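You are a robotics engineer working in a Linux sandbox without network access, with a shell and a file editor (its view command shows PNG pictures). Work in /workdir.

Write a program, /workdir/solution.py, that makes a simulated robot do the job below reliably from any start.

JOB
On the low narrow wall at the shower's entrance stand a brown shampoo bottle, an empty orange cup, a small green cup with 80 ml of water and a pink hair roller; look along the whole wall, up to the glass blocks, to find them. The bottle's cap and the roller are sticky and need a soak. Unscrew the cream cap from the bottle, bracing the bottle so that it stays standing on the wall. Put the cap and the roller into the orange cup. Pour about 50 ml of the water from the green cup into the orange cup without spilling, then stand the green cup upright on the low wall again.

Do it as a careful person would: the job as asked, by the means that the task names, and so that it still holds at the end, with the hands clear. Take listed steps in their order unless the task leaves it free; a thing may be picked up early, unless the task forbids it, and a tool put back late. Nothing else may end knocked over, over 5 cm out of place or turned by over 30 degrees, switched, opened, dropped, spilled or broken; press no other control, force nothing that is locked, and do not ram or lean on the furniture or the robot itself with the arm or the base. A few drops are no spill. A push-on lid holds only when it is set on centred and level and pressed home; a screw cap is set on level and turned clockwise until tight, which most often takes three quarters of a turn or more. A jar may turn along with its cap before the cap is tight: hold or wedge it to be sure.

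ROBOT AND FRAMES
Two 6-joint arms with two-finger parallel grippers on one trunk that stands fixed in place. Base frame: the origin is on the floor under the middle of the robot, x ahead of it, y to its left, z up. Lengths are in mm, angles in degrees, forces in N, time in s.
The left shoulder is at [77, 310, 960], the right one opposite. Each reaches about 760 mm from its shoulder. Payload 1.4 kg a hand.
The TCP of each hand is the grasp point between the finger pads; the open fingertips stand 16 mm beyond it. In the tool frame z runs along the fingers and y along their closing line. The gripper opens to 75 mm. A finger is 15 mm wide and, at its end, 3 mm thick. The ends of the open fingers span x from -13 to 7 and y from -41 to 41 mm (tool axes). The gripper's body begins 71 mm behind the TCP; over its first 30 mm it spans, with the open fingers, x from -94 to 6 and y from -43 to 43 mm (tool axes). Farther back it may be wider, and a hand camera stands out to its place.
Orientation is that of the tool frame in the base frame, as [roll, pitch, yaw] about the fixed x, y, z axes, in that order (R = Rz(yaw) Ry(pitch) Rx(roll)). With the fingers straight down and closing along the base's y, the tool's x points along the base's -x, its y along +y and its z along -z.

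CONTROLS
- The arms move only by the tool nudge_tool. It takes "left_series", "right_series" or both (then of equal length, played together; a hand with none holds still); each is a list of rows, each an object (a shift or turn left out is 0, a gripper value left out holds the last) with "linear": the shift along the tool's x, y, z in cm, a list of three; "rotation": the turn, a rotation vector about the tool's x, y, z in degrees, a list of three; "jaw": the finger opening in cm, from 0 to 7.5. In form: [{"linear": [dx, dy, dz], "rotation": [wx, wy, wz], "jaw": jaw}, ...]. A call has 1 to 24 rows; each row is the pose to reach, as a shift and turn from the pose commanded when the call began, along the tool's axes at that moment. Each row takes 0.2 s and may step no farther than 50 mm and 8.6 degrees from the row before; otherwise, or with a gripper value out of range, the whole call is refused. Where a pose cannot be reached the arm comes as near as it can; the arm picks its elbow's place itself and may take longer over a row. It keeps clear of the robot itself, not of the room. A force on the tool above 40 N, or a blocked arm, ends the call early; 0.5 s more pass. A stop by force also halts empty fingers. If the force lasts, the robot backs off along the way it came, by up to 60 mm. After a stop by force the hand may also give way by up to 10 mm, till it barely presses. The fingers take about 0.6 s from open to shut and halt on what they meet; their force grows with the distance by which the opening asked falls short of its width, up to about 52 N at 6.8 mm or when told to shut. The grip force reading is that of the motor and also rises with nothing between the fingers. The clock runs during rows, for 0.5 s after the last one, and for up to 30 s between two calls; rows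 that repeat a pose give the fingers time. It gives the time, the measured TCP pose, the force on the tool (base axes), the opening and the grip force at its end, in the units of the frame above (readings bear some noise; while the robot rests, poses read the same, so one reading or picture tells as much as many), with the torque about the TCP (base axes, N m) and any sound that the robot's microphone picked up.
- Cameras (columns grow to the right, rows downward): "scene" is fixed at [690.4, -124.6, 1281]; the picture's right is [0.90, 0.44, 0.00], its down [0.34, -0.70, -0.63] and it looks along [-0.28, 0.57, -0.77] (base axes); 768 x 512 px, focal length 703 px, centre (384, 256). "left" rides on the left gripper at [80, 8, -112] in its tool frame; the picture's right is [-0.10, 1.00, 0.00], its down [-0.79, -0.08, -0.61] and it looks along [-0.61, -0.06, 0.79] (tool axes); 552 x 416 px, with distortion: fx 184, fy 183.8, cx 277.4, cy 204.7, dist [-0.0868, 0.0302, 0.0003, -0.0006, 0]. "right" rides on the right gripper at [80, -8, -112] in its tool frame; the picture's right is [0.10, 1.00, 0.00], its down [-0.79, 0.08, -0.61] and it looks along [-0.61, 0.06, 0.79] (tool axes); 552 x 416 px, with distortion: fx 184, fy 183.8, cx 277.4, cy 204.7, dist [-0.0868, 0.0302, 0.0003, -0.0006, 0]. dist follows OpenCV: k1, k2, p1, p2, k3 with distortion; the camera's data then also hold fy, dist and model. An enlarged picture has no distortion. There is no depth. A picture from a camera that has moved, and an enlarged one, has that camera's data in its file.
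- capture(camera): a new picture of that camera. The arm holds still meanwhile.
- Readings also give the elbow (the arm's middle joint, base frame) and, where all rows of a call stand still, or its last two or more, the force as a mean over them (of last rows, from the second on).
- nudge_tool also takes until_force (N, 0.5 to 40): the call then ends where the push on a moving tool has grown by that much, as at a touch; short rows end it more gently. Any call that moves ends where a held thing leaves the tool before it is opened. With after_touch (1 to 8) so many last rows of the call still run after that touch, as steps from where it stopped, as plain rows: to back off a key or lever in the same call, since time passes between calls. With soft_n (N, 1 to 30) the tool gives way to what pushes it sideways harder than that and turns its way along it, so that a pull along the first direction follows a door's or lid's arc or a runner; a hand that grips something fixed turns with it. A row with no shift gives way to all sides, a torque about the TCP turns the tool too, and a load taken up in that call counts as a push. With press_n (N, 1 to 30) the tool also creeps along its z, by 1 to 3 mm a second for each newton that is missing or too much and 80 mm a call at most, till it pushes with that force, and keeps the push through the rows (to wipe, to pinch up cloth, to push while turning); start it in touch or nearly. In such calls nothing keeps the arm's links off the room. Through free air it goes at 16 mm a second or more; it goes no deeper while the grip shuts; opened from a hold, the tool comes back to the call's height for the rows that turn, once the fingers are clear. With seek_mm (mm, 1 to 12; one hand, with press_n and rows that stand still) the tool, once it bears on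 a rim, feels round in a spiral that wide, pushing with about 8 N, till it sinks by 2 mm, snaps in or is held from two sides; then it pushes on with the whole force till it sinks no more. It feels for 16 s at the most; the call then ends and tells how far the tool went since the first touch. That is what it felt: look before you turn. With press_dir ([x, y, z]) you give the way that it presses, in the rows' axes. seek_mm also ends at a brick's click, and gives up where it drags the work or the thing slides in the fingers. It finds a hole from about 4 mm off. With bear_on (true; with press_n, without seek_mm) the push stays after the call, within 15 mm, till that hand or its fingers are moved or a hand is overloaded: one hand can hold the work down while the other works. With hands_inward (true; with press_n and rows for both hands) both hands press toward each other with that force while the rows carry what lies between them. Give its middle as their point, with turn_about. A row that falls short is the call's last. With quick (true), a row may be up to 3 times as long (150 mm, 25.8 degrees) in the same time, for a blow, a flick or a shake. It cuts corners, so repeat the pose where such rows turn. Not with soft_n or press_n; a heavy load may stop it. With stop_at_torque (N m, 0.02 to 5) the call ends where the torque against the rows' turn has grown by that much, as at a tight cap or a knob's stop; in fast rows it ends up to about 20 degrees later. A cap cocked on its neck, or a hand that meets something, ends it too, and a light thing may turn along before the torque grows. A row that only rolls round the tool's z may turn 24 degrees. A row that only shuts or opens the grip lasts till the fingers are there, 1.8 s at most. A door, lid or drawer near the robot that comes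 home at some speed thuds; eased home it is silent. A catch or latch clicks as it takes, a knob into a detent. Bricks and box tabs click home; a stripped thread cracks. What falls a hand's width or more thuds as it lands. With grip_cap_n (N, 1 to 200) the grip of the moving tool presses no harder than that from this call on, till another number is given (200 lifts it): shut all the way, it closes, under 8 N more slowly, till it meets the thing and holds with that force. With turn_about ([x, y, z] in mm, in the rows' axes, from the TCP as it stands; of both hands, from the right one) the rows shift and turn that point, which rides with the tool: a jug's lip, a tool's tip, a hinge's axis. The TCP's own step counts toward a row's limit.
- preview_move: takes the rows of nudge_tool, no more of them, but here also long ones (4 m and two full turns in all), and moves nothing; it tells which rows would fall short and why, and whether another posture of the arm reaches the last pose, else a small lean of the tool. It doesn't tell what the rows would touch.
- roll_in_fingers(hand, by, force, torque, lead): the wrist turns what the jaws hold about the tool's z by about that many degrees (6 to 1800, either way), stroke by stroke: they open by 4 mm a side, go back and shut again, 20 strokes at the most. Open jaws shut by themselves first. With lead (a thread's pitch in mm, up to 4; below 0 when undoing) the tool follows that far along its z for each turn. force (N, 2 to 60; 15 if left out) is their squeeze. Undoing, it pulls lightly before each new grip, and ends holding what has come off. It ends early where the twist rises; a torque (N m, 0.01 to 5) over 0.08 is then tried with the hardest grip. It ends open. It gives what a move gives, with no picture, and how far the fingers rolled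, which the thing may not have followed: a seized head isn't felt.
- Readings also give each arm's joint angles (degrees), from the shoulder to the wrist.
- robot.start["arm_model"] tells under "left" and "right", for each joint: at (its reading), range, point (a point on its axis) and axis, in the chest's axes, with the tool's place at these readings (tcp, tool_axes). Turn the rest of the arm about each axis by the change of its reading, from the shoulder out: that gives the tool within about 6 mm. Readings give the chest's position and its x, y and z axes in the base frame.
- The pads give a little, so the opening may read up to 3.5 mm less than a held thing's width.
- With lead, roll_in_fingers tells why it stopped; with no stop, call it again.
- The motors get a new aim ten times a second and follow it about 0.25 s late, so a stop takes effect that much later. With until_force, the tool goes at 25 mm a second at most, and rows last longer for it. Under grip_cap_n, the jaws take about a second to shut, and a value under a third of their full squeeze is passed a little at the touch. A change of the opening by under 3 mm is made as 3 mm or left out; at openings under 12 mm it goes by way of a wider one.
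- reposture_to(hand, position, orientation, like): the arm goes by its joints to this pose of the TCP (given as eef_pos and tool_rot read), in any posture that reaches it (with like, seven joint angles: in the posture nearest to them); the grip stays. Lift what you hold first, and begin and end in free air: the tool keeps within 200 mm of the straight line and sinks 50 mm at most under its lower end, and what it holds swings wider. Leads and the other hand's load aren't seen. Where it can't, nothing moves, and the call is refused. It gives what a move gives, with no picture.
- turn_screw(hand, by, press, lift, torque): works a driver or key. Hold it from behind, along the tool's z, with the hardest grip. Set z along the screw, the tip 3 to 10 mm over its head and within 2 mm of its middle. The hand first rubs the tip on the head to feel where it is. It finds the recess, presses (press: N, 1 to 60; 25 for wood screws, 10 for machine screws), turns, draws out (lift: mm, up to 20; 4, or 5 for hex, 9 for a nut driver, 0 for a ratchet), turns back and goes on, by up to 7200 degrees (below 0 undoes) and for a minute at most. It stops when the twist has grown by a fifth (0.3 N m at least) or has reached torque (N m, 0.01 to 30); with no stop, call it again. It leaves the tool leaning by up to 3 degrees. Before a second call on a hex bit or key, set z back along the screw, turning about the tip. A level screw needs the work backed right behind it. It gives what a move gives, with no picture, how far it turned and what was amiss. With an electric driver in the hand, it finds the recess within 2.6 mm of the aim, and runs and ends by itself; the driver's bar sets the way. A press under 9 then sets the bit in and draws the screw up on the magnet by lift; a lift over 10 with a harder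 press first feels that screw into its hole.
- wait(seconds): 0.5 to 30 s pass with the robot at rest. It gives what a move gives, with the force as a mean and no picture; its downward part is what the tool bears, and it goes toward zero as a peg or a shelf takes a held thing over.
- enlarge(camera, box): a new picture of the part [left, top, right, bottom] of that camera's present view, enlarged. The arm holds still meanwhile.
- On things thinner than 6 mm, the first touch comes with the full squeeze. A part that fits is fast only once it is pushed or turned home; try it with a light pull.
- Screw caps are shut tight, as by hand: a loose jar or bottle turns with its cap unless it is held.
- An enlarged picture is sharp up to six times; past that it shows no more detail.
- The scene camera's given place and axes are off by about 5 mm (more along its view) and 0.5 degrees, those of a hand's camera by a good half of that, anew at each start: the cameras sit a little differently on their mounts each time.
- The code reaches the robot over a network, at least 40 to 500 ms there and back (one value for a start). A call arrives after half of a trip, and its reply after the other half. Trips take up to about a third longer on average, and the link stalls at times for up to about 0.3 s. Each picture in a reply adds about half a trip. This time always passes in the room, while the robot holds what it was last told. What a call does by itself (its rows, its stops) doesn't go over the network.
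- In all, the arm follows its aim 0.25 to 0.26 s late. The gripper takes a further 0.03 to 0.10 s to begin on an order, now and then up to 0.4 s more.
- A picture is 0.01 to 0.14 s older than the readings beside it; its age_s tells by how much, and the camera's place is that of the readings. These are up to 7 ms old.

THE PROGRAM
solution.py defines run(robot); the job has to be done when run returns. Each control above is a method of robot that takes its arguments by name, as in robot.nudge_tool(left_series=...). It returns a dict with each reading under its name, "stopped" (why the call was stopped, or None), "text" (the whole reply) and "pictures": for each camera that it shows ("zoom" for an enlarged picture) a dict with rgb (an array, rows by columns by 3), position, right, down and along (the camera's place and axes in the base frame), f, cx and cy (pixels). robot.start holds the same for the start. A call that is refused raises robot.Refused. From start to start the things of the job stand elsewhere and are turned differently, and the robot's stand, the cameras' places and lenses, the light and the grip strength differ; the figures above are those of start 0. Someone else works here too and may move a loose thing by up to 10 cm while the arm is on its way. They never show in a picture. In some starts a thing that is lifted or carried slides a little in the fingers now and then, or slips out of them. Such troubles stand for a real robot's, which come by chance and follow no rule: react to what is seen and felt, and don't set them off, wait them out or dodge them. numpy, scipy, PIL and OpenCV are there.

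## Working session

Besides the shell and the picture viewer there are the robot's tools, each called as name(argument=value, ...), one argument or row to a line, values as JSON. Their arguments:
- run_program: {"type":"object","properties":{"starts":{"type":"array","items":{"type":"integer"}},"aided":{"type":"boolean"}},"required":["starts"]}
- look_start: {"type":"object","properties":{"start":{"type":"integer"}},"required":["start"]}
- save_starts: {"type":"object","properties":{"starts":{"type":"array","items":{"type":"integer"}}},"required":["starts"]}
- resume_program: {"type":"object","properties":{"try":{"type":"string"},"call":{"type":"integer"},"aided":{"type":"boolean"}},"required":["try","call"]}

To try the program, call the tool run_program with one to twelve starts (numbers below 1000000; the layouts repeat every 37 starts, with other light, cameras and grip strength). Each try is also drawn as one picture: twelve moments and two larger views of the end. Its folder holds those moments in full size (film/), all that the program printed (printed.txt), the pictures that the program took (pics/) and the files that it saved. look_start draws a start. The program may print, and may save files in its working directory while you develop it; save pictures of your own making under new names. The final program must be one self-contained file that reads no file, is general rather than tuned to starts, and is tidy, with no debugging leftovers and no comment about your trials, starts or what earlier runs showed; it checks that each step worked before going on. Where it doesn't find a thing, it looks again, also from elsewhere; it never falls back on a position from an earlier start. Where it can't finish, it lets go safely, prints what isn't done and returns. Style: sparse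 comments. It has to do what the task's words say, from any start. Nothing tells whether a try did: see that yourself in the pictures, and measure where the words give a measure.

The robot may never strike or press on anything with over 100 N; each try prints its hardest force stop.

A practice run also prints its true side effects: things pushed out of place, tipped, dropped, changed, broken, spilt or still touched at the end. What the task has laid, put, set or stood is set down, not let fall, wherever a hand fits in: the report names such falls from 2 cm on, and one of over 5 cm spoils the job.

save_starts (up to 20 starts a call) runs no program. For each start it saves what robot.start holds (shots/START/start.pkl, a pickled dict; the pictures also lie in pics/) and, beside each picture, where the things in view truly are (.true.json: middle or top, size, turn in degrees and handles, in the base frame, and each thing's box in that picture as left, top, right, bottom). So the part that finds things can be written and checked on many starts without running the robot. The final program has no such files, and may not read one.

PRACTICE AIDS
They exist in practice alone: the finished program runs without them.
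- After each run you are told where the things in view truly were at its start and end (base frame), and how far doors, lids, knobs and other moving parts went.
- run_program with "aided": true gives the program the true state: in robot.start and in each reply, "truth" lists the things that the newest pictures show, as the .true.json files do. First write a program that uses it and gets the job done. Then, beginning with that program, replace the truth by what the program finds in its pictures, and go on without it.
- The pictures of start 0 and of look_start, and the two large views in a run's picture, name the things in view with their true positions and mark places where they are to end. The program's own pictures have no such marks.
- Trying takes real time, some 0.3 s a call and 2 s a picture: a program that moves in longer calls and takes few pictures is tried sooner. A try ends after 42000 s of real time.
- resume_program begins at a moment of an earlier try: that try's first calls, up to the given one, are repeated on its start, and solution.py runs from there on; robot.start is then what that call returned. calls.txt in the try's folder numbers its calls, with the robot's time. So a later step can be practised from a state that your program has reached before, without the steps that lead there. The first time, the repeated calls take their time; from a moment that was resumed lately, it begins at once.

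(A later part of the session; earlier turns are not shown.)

```bash
cd /workdir/dev; cat geo.py kin.py room.py
```

```text
import collections
import contextlib
import functools
import itertools

import cv2
import numpy as np
from scipy.spatial import ConvexHull, cKDTree
from scipy.spatial.transform import Rotation

UP = np.array([0.0, 0.0, 1.0])


class Trouble(Exception):
    """A step that could not be done."""


@contextlib.contextmanager
def supposing(subject, **values):
    before = {name: getattr(subject, name) for name in values}
    vars(subject).update(values)
    try:
        yield
    finally:
        vars(subject).update(before)


def unit(v):
    v = np.asarray(v, float)
    return v / np.linalg.norm(v, axis=-1, keepdims=True)


def turn(vector):
    return cv2.Rodrigues(np.radians(np.asarray(vector, float)))[0]


def turn_of(R):
    return Rotation.from_matrix(R).as_rotvec(degrees=True)


def upright(columns):
    u, _, vt = np.linalg.svd(np.column_stack(columns))
    return u @ vt


def bearing(v):
    return np.degrees(np.arctan2(v[1], v[0]))


def wrap(angle, period=360.0):
    return (angle + period / 2) % period - period / 2


def grid(*axes):
    return np.stack(np.meshgrid(*axes, indexing="ij"), -1).reshape(-1, len(axes)).astype(float)


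def ramp(x, low, high):
    return np.clip((x - low) / (high - low), 0, 1)




def corner(*excess):
    """Signed distance to a solid from the distances to its faces."""
    return np.sqrt(sum(np.maximum(e, 0) ** 2 for e in excess)) + np.minimum(functools.reduce(np.maximum, excess), 0)


def box_distance(X, low, high):
    return corner(*(np.maximum(low[i] - X[..., i], X[..., i] - high[i]) for i in range(3)))
def hand_solids(opening):
    """Convex pieces of the hand in its tool frame."""
    block = lambda x, y, z: grid(x, y, z)
    solids = [block((-94, 6.5), (-43, 43), (-86, -62)), block((-94, -72), (-12, 12), (-107, -86)),
              lathe((-192, 29), (-86, 29)) + [-44.5, 0, 0]]
    for side in (1, -1):
        for profile in ([(6.5, 16, 3), (-6.5, 16, 3), (6.5, -10, 7), (-29, -10, 7)],
                        [(6.5, -10, 7), (-29, -10, 7), (6.5, -50, 22), (-68, -50, 22)],
                        [(6.5, -50, 22), (-58, -40, 18), (-94, -52, 22), (-94, -70, 22), (6.5, -70, 22)]):
            solids.append(np.array([(x, side * (opening / 2 + k * thick), z)
                                    for x, z, thick in profile for k in (0, 1)]))
    return solids


def finger_outlines(opening):
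    """The fingers as the hand's camera sees them; a level is (z, far x, inner y, outer y)."""
    levels = (16, -6.5, 0.03, 1.82), (-12, -31, 0.48, 6.95), (-40, -58, 1.5, 18.7)
    return [("dark", np.array([(x, side * (opening / 2 + y), z) for z, far, *ys in pair for x in (6.5, far) for y in ys]))
            for side in (1, -1) for pair in itertools.pairwise(levels)]


@functools.lru_cache
def hand_points(opening):
    """Points strewn over the hand's surface, with its camera."""
    points = []
    for solid in hand_solids(opening) + [grid((68, 100), (-19, 19), (-134, -101)), grid((-15, 70), (-12, 12), (-124, -114))]:
        hull = ConvexHull(solid)
        for corners in solid[hull.simplices]:
            n = int(np.linalg.norm(corners - np.roll(corners, 1, 0), axis=1).max() / 8) + 1
            points += [np.array([i, j, n - i - j]) @ corners / n for i in range(n + 1) for j in range(n + 1 - i)]
    points = np.array(points)
    cell = np.where(points[:, 2:] > -30, 5, 13)
    order = np.argsort(-np.linalg.norm(points - [-25, 0, -60], axis=1))
    return points[order][np.unique(np.c_[np.floor(points / cell), cell][order], axis=0, return_index=True)[1]]


class Chain:
    """Closed-form kinematics. The angles are heading, shoulder, elbow, wrist pitch, wrist swing and roll."""

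    def __init__(self, model, chest):
        at, point = model["at"], np.array(model["point"]) + chest
        axes = np.array(model["tool_axes"])
        self.base = np.r_[point[0, :2], point[1, 2]]
        self.lead = np.linalg.norm(point[1] - self.base)
        self.upper = np.linalg.norm(point[3] - point[1])
        fore = point[4] - point[3]
        self.fore = np.linalg.norm(fore)
        self.crook = at[1] + at[3] - np.degrees(np.arccos(fore[2] / self.fore))
        swing_axis = np.array(model["axis"][5])
        wrist = point[5] + swing_axis * ((point[4] - point[5]) @ swing_axis)
        self.wrist = np.linalg.norm(wrist - point[4])
        self.tool = axes @ (np.array(model["tcp"]) + chest - wrist) * [1, 0, 1]
        span = np.array(model["range"])
        self.low = np.r_[-110, span[1, 0], self.crook + 12, span[4, 0], span[5, 0] - 90, span[6, 0]]
        self.high = np.r_[110, span[1, 1], span[3, 1], span[4, 1], span[5, 1] - 90, span[6, 1]]

    @staticmethod
    def plane(heading):
        ahead = np.stack([np.cos(heading), np.sin(heading), 0 * heading], -1)
        return ahead, np.cross(UP, ahead), lambda a: ahead * np.sin(a)[..., None] + UP * np.cos(a)[..., None]

    def forward(self, q):
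        """Tool position and axes, and the joints' places and axes."""
        heading, shoulder, elbow, pitch, swing, roll = np.moveaxis(np.radians(q), -1, 0)
        ahead, left, along = self.plane(heading)
        S = self.base + self.lead * ahead
        E = S + self.upper * along(shoulder)
        K = E + self.fore * along(shoulder + elbow - np.radians(self.crook))
        d, n = along(shoulder + elbow + pitch), along(shoulder + elbow + pitch + np.pi / 2)
        W = K + self.wrist * d
        z = d * np.cos(swing)[..., None] + left * np.sin(swing)[..., None]
        x = n * np.cos(roll)[..., None] + np.cross(z, n) * np.sin(roll)[..., None]
        R = np.stack([x, np.cross(z, x), z], -1)
        places = np.stack([self.base + 0 * S, S, E, K, W, W], -2)
        return W + R @ self.tool, R, places, np.stack([UP + 0 * S, left, left, left, -n, z], -2)

    def inverse(self, p, R):
        W = p - R @ self.tool - self.base
        heading = np.arctan2(W[..., 1], W[..., 0])
        ahead, left, along = self.plane(heading)
        x, z = R[..., 0], R[..., 2]
        dot = lambda a, b: (a * b).sum(-1)
        swing = np.arcsin(np.clip(dot(z, left), -1, 1))
        tilt = np.pi + np.arctan2(-dot(z, ahead), -z[..., 2])
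        n = along(tilt + np.pi / 2)
        roll = np.arctan2(dot(x, np.cross(z, n)), dot(x, n))
        K = W - self.wrist * along(tilt) - self.lead * ahead
        cosine = (dot(K, K) - self.upper ** 2 - self.fore ** 2) / (2 * self.upper * self.fore)
        bend = np.arccos(np.clip(cosine, -1, 1))
        shoulder = np.arctan2(dot(K, ahead), K[..., 2]) - np.arctan2(
            self.fore * np.sin(bend), self.upper + self.fore * np.cos(bend))
        elbow = bend + np.radians(self.crook)
        return np.degrees(np.stack([heading, shoulder, elbow, tilt - shoulder - elbow, swing, roll], -1))

    def leeway(self, q):
        """By how many degrees the angles keep inside their ranges."""
        return np.minimum(q - self.low, self.high - q).min(-1)

    def torques(self, q, load):
        """What gravity asks of each joint (N m) with that load (kg) in the fingers."""
        p, R, places, axes = self.forward(q)
        E, K, W = (places[..., i, :] for i in (2, 3, 4))
        masses = ((p, load, 6), (p + R @ [-40, 0, -115], 1.0, 6), (W, 0.4, 4), (K, 0.5, 3), ((E + K) / 2, 0.5, 3),
                  (E, 1.2, 2))
        levers = np.cross(axes, UP)
        return sum(9.81e-3 * mass * ((X[..., None, :] - places) * levers).sum(-1) * (np.arange(6) < joints)
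                   for X, mass, joints in masses)

    def links(self, q):
        """Centres and radii of balls that fill the arm's links."""
        _, _, places, axes = self.forward(q)
        S, E, K, W = (places[..., i, :] for i in (1, 2, 3, 4))
        back = -axes[..., 4, :]
        knee = E - 60 * np.cross(axes[..., 1, :], unit(K - E))
        balls = [(S + k * (E - S), 30) for k in np.linspace(0.2, 0.9, 8)] + [(E, 40), (knee, 40)]
        balls += [(knee + k * (K - knee), 32) for k in np.linspace(0.15, 0.85, 6)]
        balls += [(K, 42), (K - 40 * back, 32), ((K + W) / 2 - 45 * back, 32), (W - 45 * back, 35)]
        return np.stack([b[0] for b in balls], -2), np.array([b[1] for b in balls], float)


def aim(heading, pitch, roll=0.0):
    """Tool axes with the fingers pointing toward heading, pitch degrees below level, the camera underneath."""
    angles = np.stack(np.broadcast_arrays(heading, 90.0 + np.asarray(pitch), roll), -1)
    return Rotation.from_euler("ZYZ", angles.reshape(-1, 3), degrees=True).as_matrix().reshape(
        angles.shape[:-1] + (3, 3))




def surface(thing):
    """Points over the outside of a thing."""
    rings = [points.reshape(-1, 32, 3)[:, ::2] for _, points in thing.solids()]
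    return np.vstack([np.linspace(a, b, int(np.linalg.norm(b[0] - a[0]) / 12) + 2).reshape(-1, 3)
                      for ring in rings for a, b in itertools.pairwise(ring)])


WALL_HEIGHT = 440.0
WALL_END = 245.0
STANDING = ("orange", "green", "roller", "bottle")

# Boxes in the wall's frame: x along it toward the glass blocks, z up from its top.
FURNITURE = {"wall": ((-255, -40, -500), (WALL_END, 40, 0)), "glass": ((WALL_END, -42, -500), (2000, 42, 2000)),
             "washer": ((-1200, -1200, -500), (-360, -310, 415)), "vanity": ((-1200, 560, -500), (2000, 1200, 430))}


class Room:
    """The low wall, the things that stand on it, and the scene camera that watches them."""

    def __init__(self, robot):
        self.robot, self.arms = robot, []
        self.things, self.sighted = {}, {}
        self.cap_tight, self.guard = True, 10.0
        self.level = np.eye(3)
        self.origin = self.R = self.eye = self.box = None

    def spot(self, u, v=0.0, z=0.0):
        return self.origin + np.stack(np.broadcast_arrays(u, v, z), -1) @ self.R.T

    def local(self, X):
        return (X - self.origin) @ self.R

    def along(self, thing):
        return self.local(thing.p)[0]

    def distance(self, X, spare):
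        """Distance to what stands in the room; spare names what may come nearer, and by how much."""
        Y = self.local(X)
        gaps = [box_distance(Y, *box) + spare.get(name, 0) for name, box in FURNITURE.items()]
        gaps += [thing.distance(X) + spare.get(name, 0) for name, thing in self.things.items()]
        return functools.reduce(np.minimum, gaps)

    def mask(self, view, arms):
        for arm in arms:
            centres, radii = arm.cloud(arm.q)
            view.cover(centres, radii + 9 + arm.vagueness())
        if self.R is not None and self.local(view.p)[0] > WALL_END:
            view.paint(view.free, self.spot(*grid([WALL_END], [-42, 42], np.arange(0, 1000, 50)).T), 0, 2)

    def scene(self, box=None):
        reply = self.robot.enlarge(camera="scene", box=box) if box else self.robot.capture(camera="scene")
        view = View(reply["pictures"]["zoom" if box else "scene"])
        view.R = self.level @ view.R
        self.mask(view, self.arms)
        return view

    def frame(self, points):
        """The part of the scene camera's picture that holds the points."""
        q = self.eye.project(points)
        size = np.array(self.eye.free.shape[::-1])
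        half = size * max(np.ptp(q, axis=0) / size) / 2 + 4
        middle = (q.min(0) + q.max(0)) / 2
        return np.r_[np.maximum(middle - half, 0), np.minimum(middle + half, size)].astype(int).tolist()

    def locate_wall(self):
        self.level = np.eye(3)
        view = self.eye = self.scene()
        given = view.R
        heading = room_bearing(view)
        self.level = view.R @ given.T
        spots = grid(np.arange(180, 820, 6), np.arange(-500, 700, 6), [WALL_HEIGHT])
        found = [thing for thing in (find(view, Thing(name, UP), spots) for name in STANDING[:3]) if thing]
        for thing in found:
            for _, points in thing.solids():
                view.paint(view.free, points, 0, 2)
        best = 0.6
        for thing, quarter in itertools.product(found, range(4)):
            R = turn((heading + 90 * quarter) * UP)
            score, middle = find_wall(view, R, thing.p, (240, 40), 1)
            if score > 0.25 and score + post_contrast(view, R, middle) > best:
                best, self.origin, self.R = score + post_contrast(view, R, middle), middle, R
        if self.R is not None:
            self.box = self.frame(self.spot(*grid((-270, 260), (-60, 60), (0, 195)).T))
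        return self.R is not None

    def search(self, view, name):
        """Look for a thing all along the wall."""
        spots = self.spot(*grid(np.arange(-248, 232, 4), np.arange(-32, 33, 4)).T)
        known = self.things.get(name)
        thing = find(view, known or Thing(name, UP), spots, [t for t in self.things.values() if t is not known])
        if thing and known and thing.R[:, 0] @ known.R[:, 0] < 0:
            thing = thing.moved(thing.p, 180)
        return thing if thing and abs(self.local(thing.p)[1]) < 42 else None

    def survey(self, names):
        """Check the things' places with the scene camera; returns those that are seen, and those that have moved."""
        view, seen, moved = self.scene(self.box), set(), set()
        for name in names:
            known = self.things.get(name)
            thing = known and known.copy()
            if thing:
                (match,), _ = fit(view, [thing], [standing(thing, 4)], self.things.values(), reaches=(4, 3, 2, 2))
            if not (thing and sound(match) and match.share > 0.5):
                thing = self.search(view, name)
            if not thing:
                continue
            seen.add(name)
            if known and min(np.linalg.norm(thing.p - p) for p in (known.p, self.sighted.get(name, known.p))) < 4:
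                self.sighted.setdefault(name, thing.p)
            else:
                self.things[name], self.sighted[name] = thing, thing.p
                moved.add(name)
        return seen, moved
```

```bash
cd /workdir/dev; cat arm.py
```

```text
WHOLE_PICTURE = [0, 0, 552, 416]
TABLE = ((-75, -422, 797), (160, 422, 857))
CAMERA = np.array([80.0, 0, -112])
FRICTION = np.array([0.2, 0.7, 0.3, 0.3, 0.3, 0.25])
SOFTNESS = np.array([0.72, 0.72, 0.72, 5.5, 5.5, 5.5])

# What sets an arm off its readings: joint offsets, sag per N m, the shoulder's shift and its tilt.
FLAWS = np.r_[np.zeros(6), 0, 0.04, 0.04, 0.48, 1.3, 0, np.zeros(3), 0, -0.97, 0]
SPREAD = np.r_[2.4, 0.9, 0.9, 2.5, 1.3, 1.4, 0, 0.05, 0.05, 0.1, 0.5, 0, 12, 7, 3, 0.25, 0.3, 0]
DRIFT = np.r_[0, 0, 0, 0.12, 0.12, 0.12, np.zeros(6), 0.6, 0.6, 0.6, np.zeros(3)]
USUAL_TORQUES = np.array([0, 11, 3, 0.5, 0, 0])


def difference(pose, other):
    return np.r_[pose[0] - other[0], turn_of(pose[1] @ other[1].T)]


def carried(points, p, R):
    return points @ np.swapaxes(R, -1, -2) + p[..., None, :]


def nearest(X, points, radius):
    """Distances to the nearest of some balls; infinite where they are too far to matter."""
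    return cKDTree(points).query(X, distance_upper_bound=radius + 80)[0] - radius


def chained(stops):
    return np.vstack([np.linspace(a, b, int(np.abs(b - a).max() / 1.5) + 2) for a, b in itertools.pairwise(stops)])


def explore(start, goal, free, low, high):
    """A path of angles, found by growing random trees from both ends till they meet; or None."""
    chance, trees = np.random.default_rng(0), ([[start]], [[goal]])
    for trial in range(250):
        target = np.clip(start + chance.random() * (goal - start) + chance.normal(size=6) * 35, low, high)
        branches = []
        for tree in trees[::1 if trial % 2 else -1]:
            branch = min(tree, key=lambda stops: np.abs(stops[-1] - target).sum())
            path = chained([branch[-1], target])
            steps = np.argmin(np.r_[free(path), False])
            target = path[max(steps - 1, 0)]
            branches.append(branch + [target])
            if steps > 2:
                tree.append(branches[-1])
        if steps == len(path):
            first, second = branches[::1 if trial % 2 else -1]
            stops = list(chained(first + second[-2::-1])[:-1]) + [goal]
            for _ in range(40):
                i, j = sorted(chance.integers(len(stops), size=2))
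                cut = chained([stops[i], stops[j]])
                if j > i + 2 and free(cut).all():
                    stops[i:j + 1] = cut
            return np.array(stops)
    return None


class Arm:
    """An arm that learns from its camera where it truly is. q are its angles as read; poses are true ones."""

    def __init__(self, robot, room, side):
        self.robot, self.room, self.side = robot, room, side
        self.chain = Chain(robot.start["arm_model"][side], np.array(robot.start["chest position"]))
        self.flaws, self.doubt = FLAWS.copy(), np.diag(SPREAD ** 2)
        self.mount, self.droop, self.slack = np.zeros(3), np.zeros(6), 0.0
        self.held, self.held_match, self.mount_match = None, None, 0.6
        self.load, self.push, self.width, self.way_out, self.parked = 0.0, 0.0, 0.0, None, False
        self.read(robot.start)
        self.order = self.chain.forward(self.q)[:2]
        room.arms.append(self)

    def read(self, reply):
        R = Rotation.from_euler("xyz", reply[self.side + "_tool_rot"], degrees=True).as_matrix()
        self.q = self.chain.inverse(np.array(reply[self.side + "_eef_pos"]), R)
        self.opening = reply[self.side + "_opening"]
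        self.force = np.array(reply[self.side + "_contact_force"])
        return reply

    def bend(self, q, flaws):
        return flaws[:6] + flaws[6:12] * (self.chain.torques(q, self.load) - USUAL_TORQUES) - self.slack * np.eye(6)[0]

    def place(self, q=None, flaws=None):
        q, flaws = self.q if q is None else q, self.flaws if flaws is None else flaws
        p, R = self.chain.forward(q + self.bend(q, flaws))[:2]
        tilt = turn(flaws[15:])
        return (p - self.chain.base) @ tilt.T + self.chain.base + flaws[12:15], tilt @ R

    def solve(self, p, R):
        tilt = turn(self.flaws[15:])
        q = self.chain.inverse((p - self.chain.base - self.flaws[12:15]) @ tilt + self.chain.base, tilt.T @ R)
        return q - self.bend(q - self.bend(q, self.flaws), self.flaws)

    def slopes(self, pose_of):
        pose = pose_of(self.flaws)
        return np.column_stack([difference(pose_of(self.flaws + step), pose) * 100 for step in np.eye(len(FLAWS)) / 100])

    def vagueness(self):
        """How far the hand may be from where it is thought to be (mm)."""
        A = self.slopes(lambda flaws: self.place(flaws=flaws))[:3]
        return np.sqrt(np.trace(A @ self.doubt @ A.T))

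    def learn(self, pose_of, seen, noise):
        before = self.flaws
        for _ in range(3):
            A = self.slopes(pose_of)
            gain = self.doubt @ A.T @ np.linalg.inv(A @ self.doubt @ A.T + noise)
            self.flaws = before + gain @ (difference(seen, pose_of(self.flaws)) + A @ (self.flaws - before))
        self.doubt = self.doubt - gain @ A @ self.doubt

    def picture(self, box=WHOLE_PICTURE):
        """The hand camera's view, placed in the tool frame."""
        view = View(self.robot.enlarge(camera=self.side, box=box)["pictures"]["zoom"])
        p, R = self.chain.forward(self.q)[:2]
        view.p, view.R = (view.p - p) @ R + self.mount, R.T @ view.R
        return view

    def calibrate(self):
        """Find how the camera sits on its mount from where the open fingertips show."""
        view = self.picture([180, 130, 375, 277])
        view.paint(view.free, grid((-94, 6.5), (-70, 70), (-90, -37)), 0)
        fingers = Thing("fingers", np.zeros(3), parts=finger_outlines(self.opening))
        (match,), _ = fit(view, [fingers], [[4, 4, 4, 0, 0, 0]], reaches=(8, 6, 4, 3, 2, 2))
        if match.share > self.mount_match:
            self.mount, self.mount_match = self.mount - fingers.p, match.share

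    def check_held(self, view):
        """See how the held thing lies in the fingers, and mask it."""
        thing = self.held.copy()
        (self.held_match,), _ = fit(view, [thing], [[8, 2, 8, 3, 8, 3]], reaches=(10, 6, 4, 3, 2, 2))
        if sound(self.held_match):
            self.held = thing
        for _, solid in self.held.solids():
            view.paint(view.free, solid, 0, 5)

    def look(self):
        """Correct the arm's model and the things' places by a picture; returns it and the things' matches."""
        view, room = self.picture(), self.room
        for solid in hand_solids(self.opening):
            view.paint(view.free, solid, 0, 5)
        if self.held:
            self.check_held(view)
        offset, axes = view.p, view.R

        def camera(flaws):
            p, R = self.place(flaws=flaws)
            return p + R @ offset, R @ axes

        def settle_view():
            view.p, view.R = camera(self.flaws)
            A = self.slopes(camera)
            return A @ self.doubt @ A.T

        self.doubt = self.doubt + np.diag(DRIFT ** 2)
        spread = settle_view()
        room.mask(view, [arm for arm in room.arms if arm is not self])
        lines = view.align(room.R, (4, 2, 1, 0.6, 0.4) if np.trace(spread[3:, 3:]) > 1 else (1, 0.6, 0.4))
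        noise = np.eye(6) * 1e6
        noise[3:, 3:] = np.linalg.inv(lines + 0.1 * np.eye(3)) + 0.02 * np.eye(3)
        self.learn(camera, (view.p, view.R), noise)
        spread = settle_view()

        things = [thing.copy() for thing in room.things.values()]
        reach = np.sqrt(np.trace(spread[:3, :3]))
        if reach > 4:
            shifts = grid(*[np.linspace(-2.2 * reach, 2.2 * reach, 13)] * 3)
            score = sum(resemblance(view, thing.name, thing.p - shifts) for thing in things)
            view.p = view.p + shifts[np.argmax(score - 0.01 * (shifts ** 2).sum(1) / reach ** 2)]
        for reaches in (12, 8, 5, 3, 2), (3, 2, 2):
            if things:
                matches, noise = fit(view, things, [standing(thing, 2) for thing in things], room.things.values(),
                                     4 * spread, reaches)
                things = [thing for thing, match in zip(things, matches) if sound(match)]
        if things:
            self.learn(camera, (view.p, view.R), noise)
        settle_view()
        matches = {}
        for name, known in room.things.items():
            thing = known.copy()
            (matches[name],), _ = fit(view, [thing], [standing(thing, 2)], room.things.values(), reaches=(5, 3, 2, 2))
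            if sound(matches[name]) and matches[name].hits > 30:
                room.things[name] = thing
        return view, matches

    def hand(self, opening, thin):
        return hand_points(5 * round((self.opening if opening is None else opening) / 5))[::thin]

    def cloud(self, q, opening=None, thin=1):
        """Centres and radii of balls that make up the hand, what it holds, and the links."""
        points = self.hand(opening, thin)
        if self.held:
            points = np.vstack([points, surface(self.held)[::thin]])
        centres, radii = self.chain.links(q + self.bend(q, self.flaws))
        centres = (centres - self.chain.base) @ turn(self.flaws[15:]).T + self.chain.base + self.flaws[12:15]
        return np.concatenate([carried(points, *self.place(q)), centres], -2), np.r_[np.zeros(len(points)), radii]

    def as_read(self, q, opening=None, thin=1):
        """Points of the fingers and of the hand's body, and the links' balls, where the readings have them."""
        points = self.hand(opening, thin)
        X = carried(points, *self.chain.forward(q)[:2])
        return X[..., points[:, 2] > -62, :], X[..., points[:, 2] <= -62, :], *self.chain.links(q)

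    def ease(self, q):
        """By how much the angles keep off the joints' ends (degrees) and the robot's own table (about as many)."""
        centres, radii = self.chain.links(q)
        hand = carried(self.hand(75, 12), *self.chain.forward(q)[:2])
        table = np.minimum((box_distance(centres, *TABLE) - radii).min(-1), box_distance(hand, *TABLE).min(-1) - 8)
        return np.minimum(self.chain.leeway(q), (table - 12) / 3)

    def clearance(self, q, opening=None, thin=1, **spare):
        X, radii = self.cloud(q, opening, thin)
        gap = (self.room.distance(X, spare) - radii).min(-1)
        for arm in self.room.arms:
            if arm is not self:
                Y, reach = arm.cloud(arm.q)
                apart = np.minimum(nearest(X, Y[reach == 0], 3), nearest(X, Y[reach > 0], 42)) - radii
                gap = np.minimum.reduce([gap, apart.min(-1), self.berth(arm, q, opening, thin)])
        return gap

    def berth(self, other, q, opening, thin):
        """How far the robot's own guard is from halting the arms. It goes by the readings and lets fingers meet."""
        fingers, body, centres, radii = self.as_read(q, opening, thin)
        its_fingers, its_body, its_centres, _ = other.as_read(other.q)
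        its_hand = np.vstack([its_fingers, its_body])
        gap = lambda X, hand: np.minimum(nearest(X, hand, 0), nearest(X, its_centres, 44))
        gaps = gap(fingers, its_body), gap(body, its_hand), gap(centres, its_hand) - radii - 4
        return np.concatenate(gaps, -1).min(-1) - self.room.guard

    def nudge(self, rows, **options):
        reply = self.robot.nudge_tool(**{self.side + "_series": rows}, **options)
        for arm in self.room.arms:
            arm.read(reply)
        self.parked = False
        return reply

    def rows(self, orders):
        p0, R0 = self.order
        return [{"linear": ((p - p0) @ R0 / 10).tolist(), "rotation": turn_of(R0.T @ R).tolist()}
                for p, R in zip(*self.chain.forward(orders)[:2])]

    def allowed(self, path):
        """Whether the robot would run the whole path of angles."""
        stops = path[np.unique(np.linspace(0, len(path) - 1, 24).astype(int))] + self.droop
        return "short" not in self.robot.preview_move(**{self.side + "_series": self.rows(stops)})["text"]

    def send(self, goals):
        """One call through the goals, with the orders leading each joint by what its friction takes."""
        gap = self.chain.inverse(*self.order) - self.q
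        lead = np.clip(gap - self.droop, -FRICTION, FRICTION)
        self.droop, orders = gap - lead, []
        for step, goal in zip(np.diff(np.vstack([self.q, goals]), axis=0), goals):
            lead = np.clip(lead + 10 * step, -FRICTION, FRICTION)
            self.slack = np.clip(self.slack + step[0], -0.15, 0.15)
            orders.append(goal + lead + self.droop)
        reply = self.nudge(self.rows(np.array(orders)))
        if reply["stopped"]:
            self.order, self.droop, self.push = self.chain.forward(self.q)[:2], np.zeros(6), 0.0
            raise Trouble(f"the {self.side} arm was stopped: {reply['stopped']}")
        if "out of reach" in reply["text"]:
            self.order = self.chain.forward(self.q + self.droop)[:2]
            self.room.guard += 4 * ("other arm" in reply["text"])
            raise Trouble(f"the {self.side} arm fell short of its goal")
        self.order = self.chain.forward(orders[-1])[:2]
        if self.held and not self.grips():
            raise Trouble(f"the {self.held.name} slipped from the fingers")

    def grips(self):
        return self.opening > self.width - 5

    def follow(self, path, pace):
        """Run along a path of angles, by at most pace mm a row, starting and ending softly."""
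        p, R = self.chain.forward(path)[:2]
        turns = np.linalg.norm(turn_of(R[1:] @ R[:-1].transpose(0, 2, 1)), axis=1)
        run = np.r_[0, np.cumsum(np.maximum(np.linalg.norm(np.diff(p, axis=0), axis=1), 5 * turns) / pace + 1e-6)]
        calls = int(run[-1] / 14) + 1
        t = np.linspace(0, 1, int(1.5 * run[-1] / calls) + 4)[1:]
        for k in range(calls):
            at = (k + t * t * (3 - 2 * t)) * run[-1] / calls
            self.send(np.column_stack([np.interp(at, run, angles) for angles in path.T]))

    def straight(self, start, end, long_way=False):
        """Angles along the straight way between two poses."""
        twist = difference(end, start)
        if long_way:
            twist[3:] *= 1 - 360 / max(np.linalg.norm(twist[3:]), 1)
        t = np.linspace(0, 1, int(max(np.linalg.norm(twist[:3]), 3 * np.linalg.norm(twist[3:])) / 10) + 3)[:, None]
        return self.solve(start[0] + t * twist[:3],
                          Rotation.from_rotvec(t * twist[3:], degrees=True).as_matrix() @ start[1])

    def sweep(self, places, turns, pace):
        self.follow(np.vstack([self.q, self.solve(places, turns)[1:]]), pace)

    def upright_at(self, foot, R):
        """The tool pose near R that has the held thing upright, with its foot there."""
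        R = turn(np.degrees(np.cross(R @ self.held.R[:, 2], UP))) @ R
        return foot - R @ self.held.p, R

    def line(self, p, R, pace=10, within=None):
        """Go straight to a pose, and correct what is left till it is within so many mm."""
        self.follow(self.straight(self.place(), (p, R)), pace)
        for _ in range(4 if within else 0):
            miss = difference((p, R), self.place())
            if np.linalg.norm(miss[:3]) < within and np.linalg.norm(miss[3:]) < within:
                break
            self.send(np.tile(self.solve(p, R), (2, 1)))

    def rise(self, height, **options):
        p, R = self.place()
        self.line(p + height * UP, R, **options)

    def give(self, force):
        """By how much the soft joints give to a downward force (N) on the hand."""
        return SOFTNESS * (self.chain.torques(self.q, force / 9.81) - self.chain.torques(self.q, 0))

    def strain(self, angles):
        self.send(self.q + np.linspace(0.125, 1, 8)[:, None] * angles)

    def bear_down(self, force):
        self.strain(self.give(force - self.push))
        self.push = force

    def keeps_upright(self):
        return self.held is not None and self.held.name not in ("cap", "roller")

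    def ways(self, goal):
        """Plain paths to the goal: direct, or up, across and down. What the hand holds stays upright."""
        start, end = self.place(), self.place(goal)
        for inward, rise in itertools.product((0, 25, 50), (None, 0, 20, 45, 80, 130)):
            stops = [] if rise is None else [
                (np.r_[p[:2], max(start[0][2], end[0][2]) + rise] + inward * self.room.R[:, 1], R) for p, R in (start, end)]
            legs = list(itertools.pairwise([start, *stops, end]))
            if not self.keeps_upright():
                yield chained([self.q, *(self.solve(*stop) for stop in stops), goal])
            for long_way in (False, True) if self.keeps_upright() else ():
                yield np.vstack([self.straight(a, b, long_way and i == len(legs) // 2) for i, (a, b) in enumerate(legs)])

    def route(self, goal):
        ends = np.array([self.q, goal])
        near, eased = self.clearance(ends, thin=2), min(1, self.ease(ends).min() - 1)

        def free(path, margin):
            apart = np.abs(path[:, None] - ends).max(-1)
            good = self.ease(path) > eased
            if good.any():
                wanted = np.minimum(margin, (near - 3 + 0.6 * apart[good]).min(1))
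                good[good] = self.clearance(path[good], thin=2) > wanted
            return good

        def options(margin):
            for path in self.ways(goal):
                if np.abs(np.diff(path, axis=0)).max() < 15 and all(free(path[k::4], margin).all() for k in (2, 0)):
                    yield path
            if not self.keeps_upright():
                yield explore(self.q, goal, lambda q: free(q, margin), self.chain.low, self.chain.high)

        paths = (path for margin in np.array([18, 8]) + self.vagueness() for path in options(margin))
        return next((path for path in paths if path is not None and self.allowed(path)), None)

    def travel(self, goals, marks=None, pace=28):
        """Go to a goal, or to the best of several that there is a clear way to; returns its index."""
        for k in [...] if marks is None else np.argsort(-marks)[:6]:
            path = self.route(goals[k])
            if path is not None:
                break
        else:
            raise Trouble(f"there is no clear way for the {self.side} arm")
        if not self.held:
            self.droop = np.zeros(6)
        self.follow(path, pace)
        self.doubt = self.doubt + np.diag(DRIFT ** 2) * min(4, np.abs(path[-1] - path[0]).sum() / 40)
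        return k

    def jaw(self, opening, force=200):
        self.nudge([{"jaw": opening / 10}] * 3, grip_cap_n=force)
        return self.opening
```

```bash
cd /workdir/dev; cat plan.py
```

```text
HEADINGS = np.arange(0.0, 360, 10)
CAP_FOOT = 164.6
CAP_GRIP = 182.0
HOVER = 6.0
STEEPEN = 0.4
GAP = 11.0
OVERSHOOT = 7.0

# Least marks to ask of a plan, and what settling for them counts in shifts.
MARGINS = (7, 0), (3.5, 2), (0.5, 6)

# Ways to hold the bottle, the firmest first: pitch, height, and how far the grasp point stays short of its axis.
STANCES = ((10, 95, 14), (10, 110, 20), (15, 95, 20), (20, 80, 20), (15, 110, 22), (20, 95, 24), (15, 122, 27),
           (20, 110, 27), (20, 120, 28), (22, 126, 30), (25, 130, 31), (28, 134, 32))

# Height of the grasp point, open and shut width of the fingers, their force, the mass, and the pitches that suit.
Grip = collections.namedtuple("Grip", "height opening width force mass pitches")
PITCHES = (90, 80, 100, 70, 110, 60, 120, 50, 130, 40, 30)
GRIPS = {"orange": Grip(80, 75, 66, 12, 0.05, PITCHES), "green": Grip(46, 75, 58, 20, 0.1, PITCHES),
         "bottle": Grip(180, 52, 31, 45, 0.28, PITCHES[:-1]),
         "roller": Grip(62, 58, 37, 15, 0.02, (90, 82, 98, 74, 106)), "cap": Grip(21, 50, 31, 20, 0.0, PITCHES[:5])}
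BY_FLAT_SIDES, BY_NARROW_SIDES = Grip(132, 60, 41, 25, 0.28, PITCHES), Grip(136, 75, 68, 25, 0.28, PITCHES)

Grasp = collections.namedtuple("Grasp", "arm grip heading pitch")
Shift = collections.namedtuple("Shift", "mark grasp goal yaw lift turn_at")


def grips(thing, cap_tight):
    """Ways to take a thing: the grip, its headings, and what counts against it."""
    ways = [(GRIPS[thing.name], HEADINGS, 0)]
    if thing.name == "bottle":
        lengthwise = bearing(thing.R[:, 0]) + np.array([0, 180])
        ways = ways[:cap_tight] + [(BY_FLAT_SIDES, lengthwise, 2), (BY_NARROW_SIDES, lengthwise + 90, 8)]
    return ways


def among(room, *things):
    return supposing(room, things={**room.things, **{thing.name: thing for thing in things}})


def without(room, name):
    return supposing(room, things={key: thing for key, thing in room.things.items() if key != name})


def alone(arm):
    return supposing(arm.room, arms=[arm])


def holding(thing, arm, grip, heading, pitch):
    return supposing(arm, held=thing.into(thing.p + grip.height * UP, aim(heading, pitch)), opening=grip.width)


def backed(p, R, back, steepen=0.0):
    """A pose on the way in, that far back along the fingers, which there point down by more (degrees per mm)."""
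    R = R @ turn([0, steepen * back, 0])
    return p - back * R[..., 2], R


def rate(arm, stages, opening, **spare):
    """Marks for sets of tool poses (p, R), all of which the hand has to take; below 0 they won't do."""
    angles = [arm.solve(np.broadcast_to(p, R.shape[:-1]), R) for p, R in stages]
    marks = np.min([arm.ease(q) for q in angles], 0) - 3
    ease, gap = marks.copy(), np.full(marks.shape, 18.0)
    for q in angles:
        good = marks > 0
        if good.any():
            gap[good] = np.minimum(gap[good], arm.clearance(q[good], opening, **spare) - 3)
            marks[good] = np.minimum(gap[good], 2 * ease[good])
    return np.where(marks > 0, marks + 0.1 * np.minimum(ease, 20), -1)


def rate_grasps(thing, arm, grip, headings, pitch):
    p, R = thing.p + grip.height * UP, aim(headings, pitch)
    with among(arm.room, thing), supposing(arm, held=None), alone(arm):
        return rate(arm, [backed(p, R, back) for back in (0, 25, 55)] + [(p + 25 * UP, R)], grip.opening,
                    **{thing.name: 14}, wall=8 * (thing.name == "cap"))


def shift_poses(start, shift, yaw, turn_at):
    """Tool poses that shift a thing and turn it about the upright on the given part of the way."""
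    t = np.linspace(0, 1, int(max(np.linalg.norm(shift) / 12, abs(yaw) / 5)) + 3)
    turned = ramp(t, *turn_at) * yaw
    return start[0] + t[:, None] * shift, Rotation.from_rotvec(turned[:, None] * UP, degrees=True).as_matrix() @ start[1]


def in_between(room, thing, goal):
    ends = sorted([room.along(thing), room.along(goal)])
    return [other for other in room.things.values() if other.name != thing.name and ends[0] < room.along(other) < ends[1]]


def plan_shift(room, goal, yaws, least):
    """The best way to take a thing to its goal, as low over the wall as may be, turning it by one of the yaws."""
    thing, choices = room.things[goal.name], []
    lift = max([HOVER] + [SIZES[other.name][3] + 15 for other in in_between(room, thing, goal)])
    for arm, (grip, headings, drawback) in itertools.product(room.arms, grips(thing, room.cap_tight)):
        headings, pitches = grid(headings, grip.pitches).T
        first = rate_grasps(thing, arm, grip, headings, pitches)
        headings, pitches, first = (values[first > least] for values in (headings, pitches, first))
        for yaw in yaws if len(first) else ():
            marks = np.minimum(first, rate_grasps(thing.moved(goal.p, yaw), arm, grip, headings + yaw, pitches))
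            choices += [Shift(mark - abs(pitch - 90) / 20 - abs(yaw) / 40 - drawback, Grasp(arm, grip, heading, pitch),
                              goal, yaw, lift, None) for mark, heading, pitch in zip(marks, headings, pitches) if mark > least]
    drops = np.arange(0, lift - HOVER, 15)[:, None] * UP
    for choice in sorted(choices, key=lambda choice: -choice.mark)[:25]:
        arm, grip, heading, pitch = choice.grasp
        start = thing.p + (grip.height + lift) * UP, aim(heading, pitch)
        for turn_at in (0, 1), (0.5, 1), (0, 0.5), (0.3, 0.7):
            p, R = shift_poses(start, goal.p - thing.p, choice.yaw, turn_at)
            path = arm.solve(np.vstack([p, p[0] - drops, p[-1] - drops]), np.vstack([R, R[[0, -1]].repeat(len(drops), 0)]))
            with without(room, thing.name), holding(thing, *choice.grasp), alone(arm):
                if arm.ease(path).min() > 2 and arm.clearance(path, wall=10).min() > 3:
                    return choice._replace(turn_at=turn_at)
    return None


def make_room(room, site, gaps, before=None, between=GAP):
    """New places that leave gaps on both sides of the site, with so many things toward the wall's free end."""
    others = sorted((thing for thing in room.things.values() if thing.name != site.name), key=room.along)
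    if before is None:
        before = sum(room.along(thing) < room.along(room.things[site.name]) for thing in others)
    goals = []
    for side, row, gap in zip((-1, 1), (others[:before][::-1], others[before:]), gaps):
        edge = np.max(side * room.local(surface(site))[:, 0]) + gap
        for thing in row:
            extent = side * (room.local(surface(thing))[:, 0] - room.along(thing))
            u = edge + extent.max()
            if side * room.along(thing) > u - 4:
                break
            if u > (225 if side < 0 else 205):
                return None
            goals.insert(0, thing.moved(room.spot(side * u, -8)))
            edge = u + extent.max() + between
    return goals


def astray(thing, home):
    return np.linalg.norm(thing.p - home.p) > 41 or abs(wrap(bearing(thing.R[:, 0]) - bearing(home.R[:, 0]))) > 23


def effort(room, homes, goals):
    """What it takes to bring things to the goals, and home again. Lifting one over another counts most."""
    total = 0
    for k, goal in enumerate(goals):
        thing = room.things[goal.name]
        with among(room, *goals[:k]):
            total += 1 + np.linalg.norm(goal.p - thing.p) / 200 + 7 * bool(in_between(room, thing, goal))
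        total += astray(goal, homes.get(goal.name, goal))
    return total


def cheapest_first(choices):
    """The (least mark, goals, ...) of choices (effort, goals, ...); small margins count as more effort."""
    distinct = {(np.array([goal.p for goal in choice[1]]).tobytes(), *choice[2:]): choice for choice in choices}
    ranked = [(choice[0] + extra, least, *choice[1:]) for choice in distinct.values() for least, extra in MARGINS]
    return [choice[1:] for choice in sorted(ranked, key=lambda choice: choice[0])]


def plan_shifts(room, goals, yaws, least):
    """Shifts to all the goals, one after the other; yaws are those of the last. None if one can't be done."""
    shifts = []
    for goal in goals:
        free = {"green": (0, -40, 40, -80, 80), "roller": (0, -40, 40)}.get(goal.name, (0,))
        with among(room, *goals[:len(shifts)]):
            shifts.append(plan_shift(room, goal, (yaws if goal is goals[-1] else None) or free, least))
        if shifts[-1] is None:
            return None
    return shifts


def plan_stroke(turner, bottle, least):
    """Sweep, pitch and first heading of a wide counter-clockwise turn that the hand can give the cap."""
    p, choices = bottle.p + CAP_GRIP * UP, []
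    for pitch in 90, 100, 110, 80:
        marks = rate(turner, [backed(p, aim(HEADINGS, pitch), back) for back in (0, 30)], 42, bottle=14)
        runs = np.minimum.accumulate([np.roll(marks, -n) for n in range(13)])
        runs[:3] = 0
        worth = np.where(runs > least, np.arange(13)[:, None] + np.minimum(runs, 8), 0) - abs(pitch - 90) / 8
        steps, first = np.unravel_index(worth.argmax(), worth.shape)
        choices.append((worth.max(), 10 * steps, pitch, HEADINGS[first]))
    return max(choices)[1:]


def brace_pose(bottle, heading, pitch, height, short):
    p = bottle.p + np.multiply.outer(height, UP) - aim(heading, 0)[..., 2] * np.asarray(short)[..., None]
    return p, aim(heading, pitch)


def plan_brace(holder, turner, bottle, headings, least):
    """A stance for holding the bottle by its flat sides while the other hand turns the cap, or None."""
    choices = np.array([(heading, *stance) for stance in STANCES for heading in headings])
    p, R = brace_pose(bottle, *choices.T)
    with without(holder.room, "bottle"), alone(holder):
        marks = rate(holder, [backed(p, R, back, STEEPEN) for back in (0, 25, 55)], 62)
    order = np.argsort(np.arange(len(marks)) // len(headings) / 2 - np.minimum(marks, 10))
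    for k in order[marks[order] > least][:4]:
        placed = bottle.moved(bottle.p, wrap(choices[k, 0] - bearing(bottle.R[:, 0]), 180))
        with supposing(holder, q=holder.solve(p[k], R[k]), opening=40), among(holder.room, placed):
            if plan_stroke(turner, placed, 3 + least / 2)[0] >= 35 + 5 * least:
                return tuple(choices[k])
    return None


def plan_opening(room, homes, enough):
    """The shifts, as few and short as may be, that let both hands at the bottle; then the holder and its stance."""
    bottle, choices = room.things["bottle"], []
    for holder, turner in room.arms, room.arms[::-1]:
        heading = bearing(bottle.p - holder.chain.base)
        heading += wrap(bearing(bottle.R[:, 0]) - heading, 180)
        for offsets in [0], [-3, 3], [-6, 6]:
            stance = plan_brace(holder, turner, bottle, heading + np.array(offsets), enough)
            if stance:
                return [], holder, stance
        for u in range(-200, 200, 12):
            offset = (room.spot(u, 10) - holder.chain.base)[:2]
            site = bottle.moved(room.spot(u, 10), wrap(bearing(offset) - bearing(bottle.R[:, 0]), 180))
            for gap, before, between in itertools.product((GAP, 35, 60, 95), range(4), (GAP, 25, 60)):
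                goals = make_room(room, site, (gap, GAP), before, between) if 400 < np.linalg.norm(offset) < 690 else None
                if goals is not None:
                    choices.append((effort(room, homes, goals + [site]), goals + [site], u, holder, turner))

    @functools.cache
    def suits(u, holder, turner, least):
        with supposing(room, things={}):
            return stance_at(bottle.moved(room.spot(u, 10)), holder, turner, least)

    def stance_at(site, holder, turner, least):
        return plan_brace(holder, turner, site, bearing(site.p - holder.chain.base) + np.arange(-25, 26, 5), max(least, 2))

    for least, goals, u, holder, turner in cheapest_first(choices):
        with among(room, *goals):
            stance = suits(u, holder, turner, least) and stance_at(goals[-1], holder, turner, least)
        shifts = stance and plan_shifts(room, goals, [wrap(stance[0] - bearing(bottle.R[:, 0]), 180)], least)
        if shifts:
            return shifts, holder, stance
    raise Trouble("there is no place where both hands get at the bottle")


def plan_return(room, homes, name):
    """Shifts that bring a thing back, as near to its old place and bearing as the hand gets with ease."""
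    thing, (u, v, _), choices = room.things[name], room.local(homes[name].p), []
    yaw = wrap(bearing(homes[name].R[:, 0]) - bearing(thing.R[:, 0]))
    before = sum(room.along(other) < u for other in room.things.values() if other is not thing)
    for short, off in itertools.product((0, -15, 15, -26, 26, 35), (0, -10, 10, -19, 19) if name == "bottle" else [0]):
        site = thing.moved(room.spot(u - short, np.clip(v, -6, 6)), yaw + off)
        for goals in make_room(room, site, (GAP, GAP)), make_room(room, site, (GAP, GAP), before):
            if goals is not None and not astray(site, homes[name]):
                goals.append(site)
                choices.append((effort(room, homes, goals) + abs(short) / 30 + abs(off) / 15, goals, yaw + off))
    for least, goals, yaw in cheapest_first(choices):
        shifts = plan_shifts(room, goals, [yaw], least)
        if shifts:
            return shifts
    return []


def plan_access(room, homes, name, plan):
    """Shifts that take a thing's neighbours far enough off for the plan to be made, and that plan."""
    options = (make_room(room, room.things[name], gaps) for gaps in itertools.product((0, 30, 50, 75), (0, 45, 65, 90)))
    for least, goals in cheapest_first([(effort(room, homes, goals), goals) for goals in options if goals is not None]):
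        with among(room, *goals):
            found = plan(least)
        shifts = plan_shifts(room, goals, None, least) if found else None
        if shifts is not None:
            return shifts, found
    raise Trouble(f"no hand gets from the {name} to the orange cup")


def plan_dip(arm, floor, leans):
    """Marks and tool poses that bring the held thing as near to that floor in the orange cup as the fingers fit."""
    cup, opening, heights = arm.room.things["orange"], arm.opening + 6, np.arange(150, 50, -2.0)
    held, plans = surface(arm.held), []
    points = np.vstack([hand_points(5 * round(opening / 5)), held])
    for lean in leans:
        pitch = np.degrees(np.arctan2(-arm.held.R[2, 2], -arm.held.R[0, 2])) + lean
        R, choices = aim(0, pitch), []
        lowest = heights + (held @ R[2]).min()
        for aside in 0, -3, -6:
            gaps = cup.distance(cup.p + heights[:, None, None] * UP + [aside, 0, 0] + points @ R.T).min(1)
            k = max(np.argmin(np.r_[(gaps > 2.5) & (lowest > floor), False]) - 1, 0)
            choices.append((lowest[k] - aside / 4, aside, heights[k], max(112 - lowest[k], 40)))
        fall, aside, height, rise = min(choices)
        p, R = cup.p + height * UP + aside * aim(HEADINGS, 0)[..., 2], aim(HEADINGS, pitch)
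        with without(arm.room, cup.name), alone(arm):
            marks = rate(arm, [(p + k * rise * UP, R) for k in (0, 0.5, 1)], opening)
        worth = np.minimum(marks, 10) - (fall - floor) / 4 - abs(lean) / 1.5
        plans += [(worth[k], p[k], R[k], rise) for k in np.flatnonzero(marks > 0)]
    return plans


def water(level, tilt=0.0):
    """Millilitres in the green cup under a level that, with the cup tilted, meets its lowest side at that height."""
    z = np.arange(3.5, 60, 0.25)
    radius = 21.6 + 0.085 * z
    reach = 21.6 + 0.085 * level - (level - z) / np.tan(np.radians(tilt + 1e-6))
    angle = 2 * np.arccos(np.clip(reach / radius, -1, 1))
    return np.sum(radius ** 2 * (angle - np.sin(angle))) / 8000


def tilt_to_keep(volume):
    return next((tilt for tilt in np.arange(0, 76, 0.25) if water(60, tilt) <= volume), 76.0)


def pour_tilts(first, last):
    """Row by row, a brisk tip past the last tilt and back; a slow stream would run down the cup's outside."""
    down = np.r_[np.arange(first + 6, last - 7, 7), last + np.array([-5, -3, -1, 1, 3, 5, OVERSHOOT])]
    down = np.minimum(down, first + 7 * np.arange(1, len(down) + 1))
    return np.r_[down, np.arange(down[-1] - 6, first, -7), first]


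def pour_poses(held, cup, R, toward, tilts):
    """Tool poses that tip the held cup from upright (R) with its lip just over the other cup's rim."""
    lip = held.p + 60 * held.R[:, 2] + 29.9 * toward @ R
    inset = np.interp(tilts, (0, 27, 45, 70), (-8, 17, 24, 28))
    slope = np.radians(tilts + 5)
    rise = np.maximum((inset * np.cos(slope) + 5) / np.sin(slope), np.interp(tilts, (0, 60), (20, 4)))
    turns = Rotation.from_rotvec(tilts[:, None] * np.cross(UP, toward), degrees=True).as_matrix() @ R
    return cup.p + (95 + np.minimum(rise, 68))[:, None] * UP + (inset - 34)[:, None] * toward - turns @ lip, turns


def nearest_grasp(marks, heading, least):
    marks = np.where(marks > least, np.minimum(marks, 12) - np.abs(wrap(HEADINGS - heading)) / 40, -99)
    return marks.max(), HEADINGS[marks.argmax()]


def plan_pour(room, tilt, least):
    """The grasp on the green cup, the heading for pouring, and 0 to tip the cup ahead or 180 to tip it back."""
    green, grip, cup, choices = room.things["green"], GRIPS["green"], room.things["orange"], []
    tilts = np.linspace(0, tilt + OVERSHOOT + 2, 7)
    for arm, pitch in itertools.product(room.arms, grip.pitches):
        first = rate_grasps(green, arm, grip, HEADINGS, pitch)
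        for way in (0, 180) if first.max() > least else ():
            with without(room, "green"), holding(green, arm, grip, 0, pitch), alone(arm):
                poses = [pour_poses(arm.held, cup, aim(heading, pitch), aim(heading + way, 0)[:, 2], tilts)
                         for heading in HEADINGS]
                marks = rate(arm, zip(*(np.swapaxes(part, 0, 1) for part in zip(*poses))), None, orange=10)
            for k in np.flatnonzero(marks > least):
                mark, heading = nearest_grasp(first, HEADINGS[k], least)
                choices.append((mark + min(marks[k], 12), Grasp(arm, grip, heading, pitch), HEADINGS[k], way))
    return max(choices, key=lambda choice: choice[0])[1:] if choices else None


def plan_drop(room, name, floor, least):
    """A grasp on a thing with which it can be lowered into the orange cup, or None."""
    thing, grip, choices = room.things[name], GRIPS[name], []
    for arm, pitch in itertools.product(room.arms, grip.pitches):
        first = rate_grasps(thing, arm, grip, HEADINGS, pitch)
        if first.max() > least:
            with without(room, name), holding(thing, arm, grip, 0, pitch):
                dips = plan_dip(arm, floor, [0])
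            for dip, _, R, _ in dips:
                mark, heading = nearest_grasp(first, bearing(R[:, 1]) - 90, least)
                choices.append((mark + dip, Grasp(arm, grip, heading, pitch)))
    return max(choices, key=lambda choice: choice[0])[1] if choices else None


def plan_stand(arm, near, R, opening):
    """Marks, feet and tool axes for standing the held thing on a free part of the wall, if may be near that place."""
    u, yaws = grid(np.arange(-220, 201, 10), np.arange(-180, 180, 15)).T
    feet = arm.room.spot(u, -3)
    R = Rotation.from_rotvec(yaws[:, None] * UP, degrees=True).as_matrix() @ arm.upright_at(near, R)[1]
    p = feet - R @ arm.held.p
    with alone(arm):
        marks = rate(arm, [(p + height * UP, R) for height in (HOVER, 25)], None, wall=10)
        with supposing(arm, held=None):
            marks = np.minimum(marks, rate(arm, [backed(p, R, back) for back in (0, 25, 55)], opening))
    worth = np.minimum(marks, 10) - np.linalg.norm(feet - near, axis=1) / 15 - np.abs(yaws) / 40
    return worth[marks > 0], feet[marks > 0], R[marks > 0]
```

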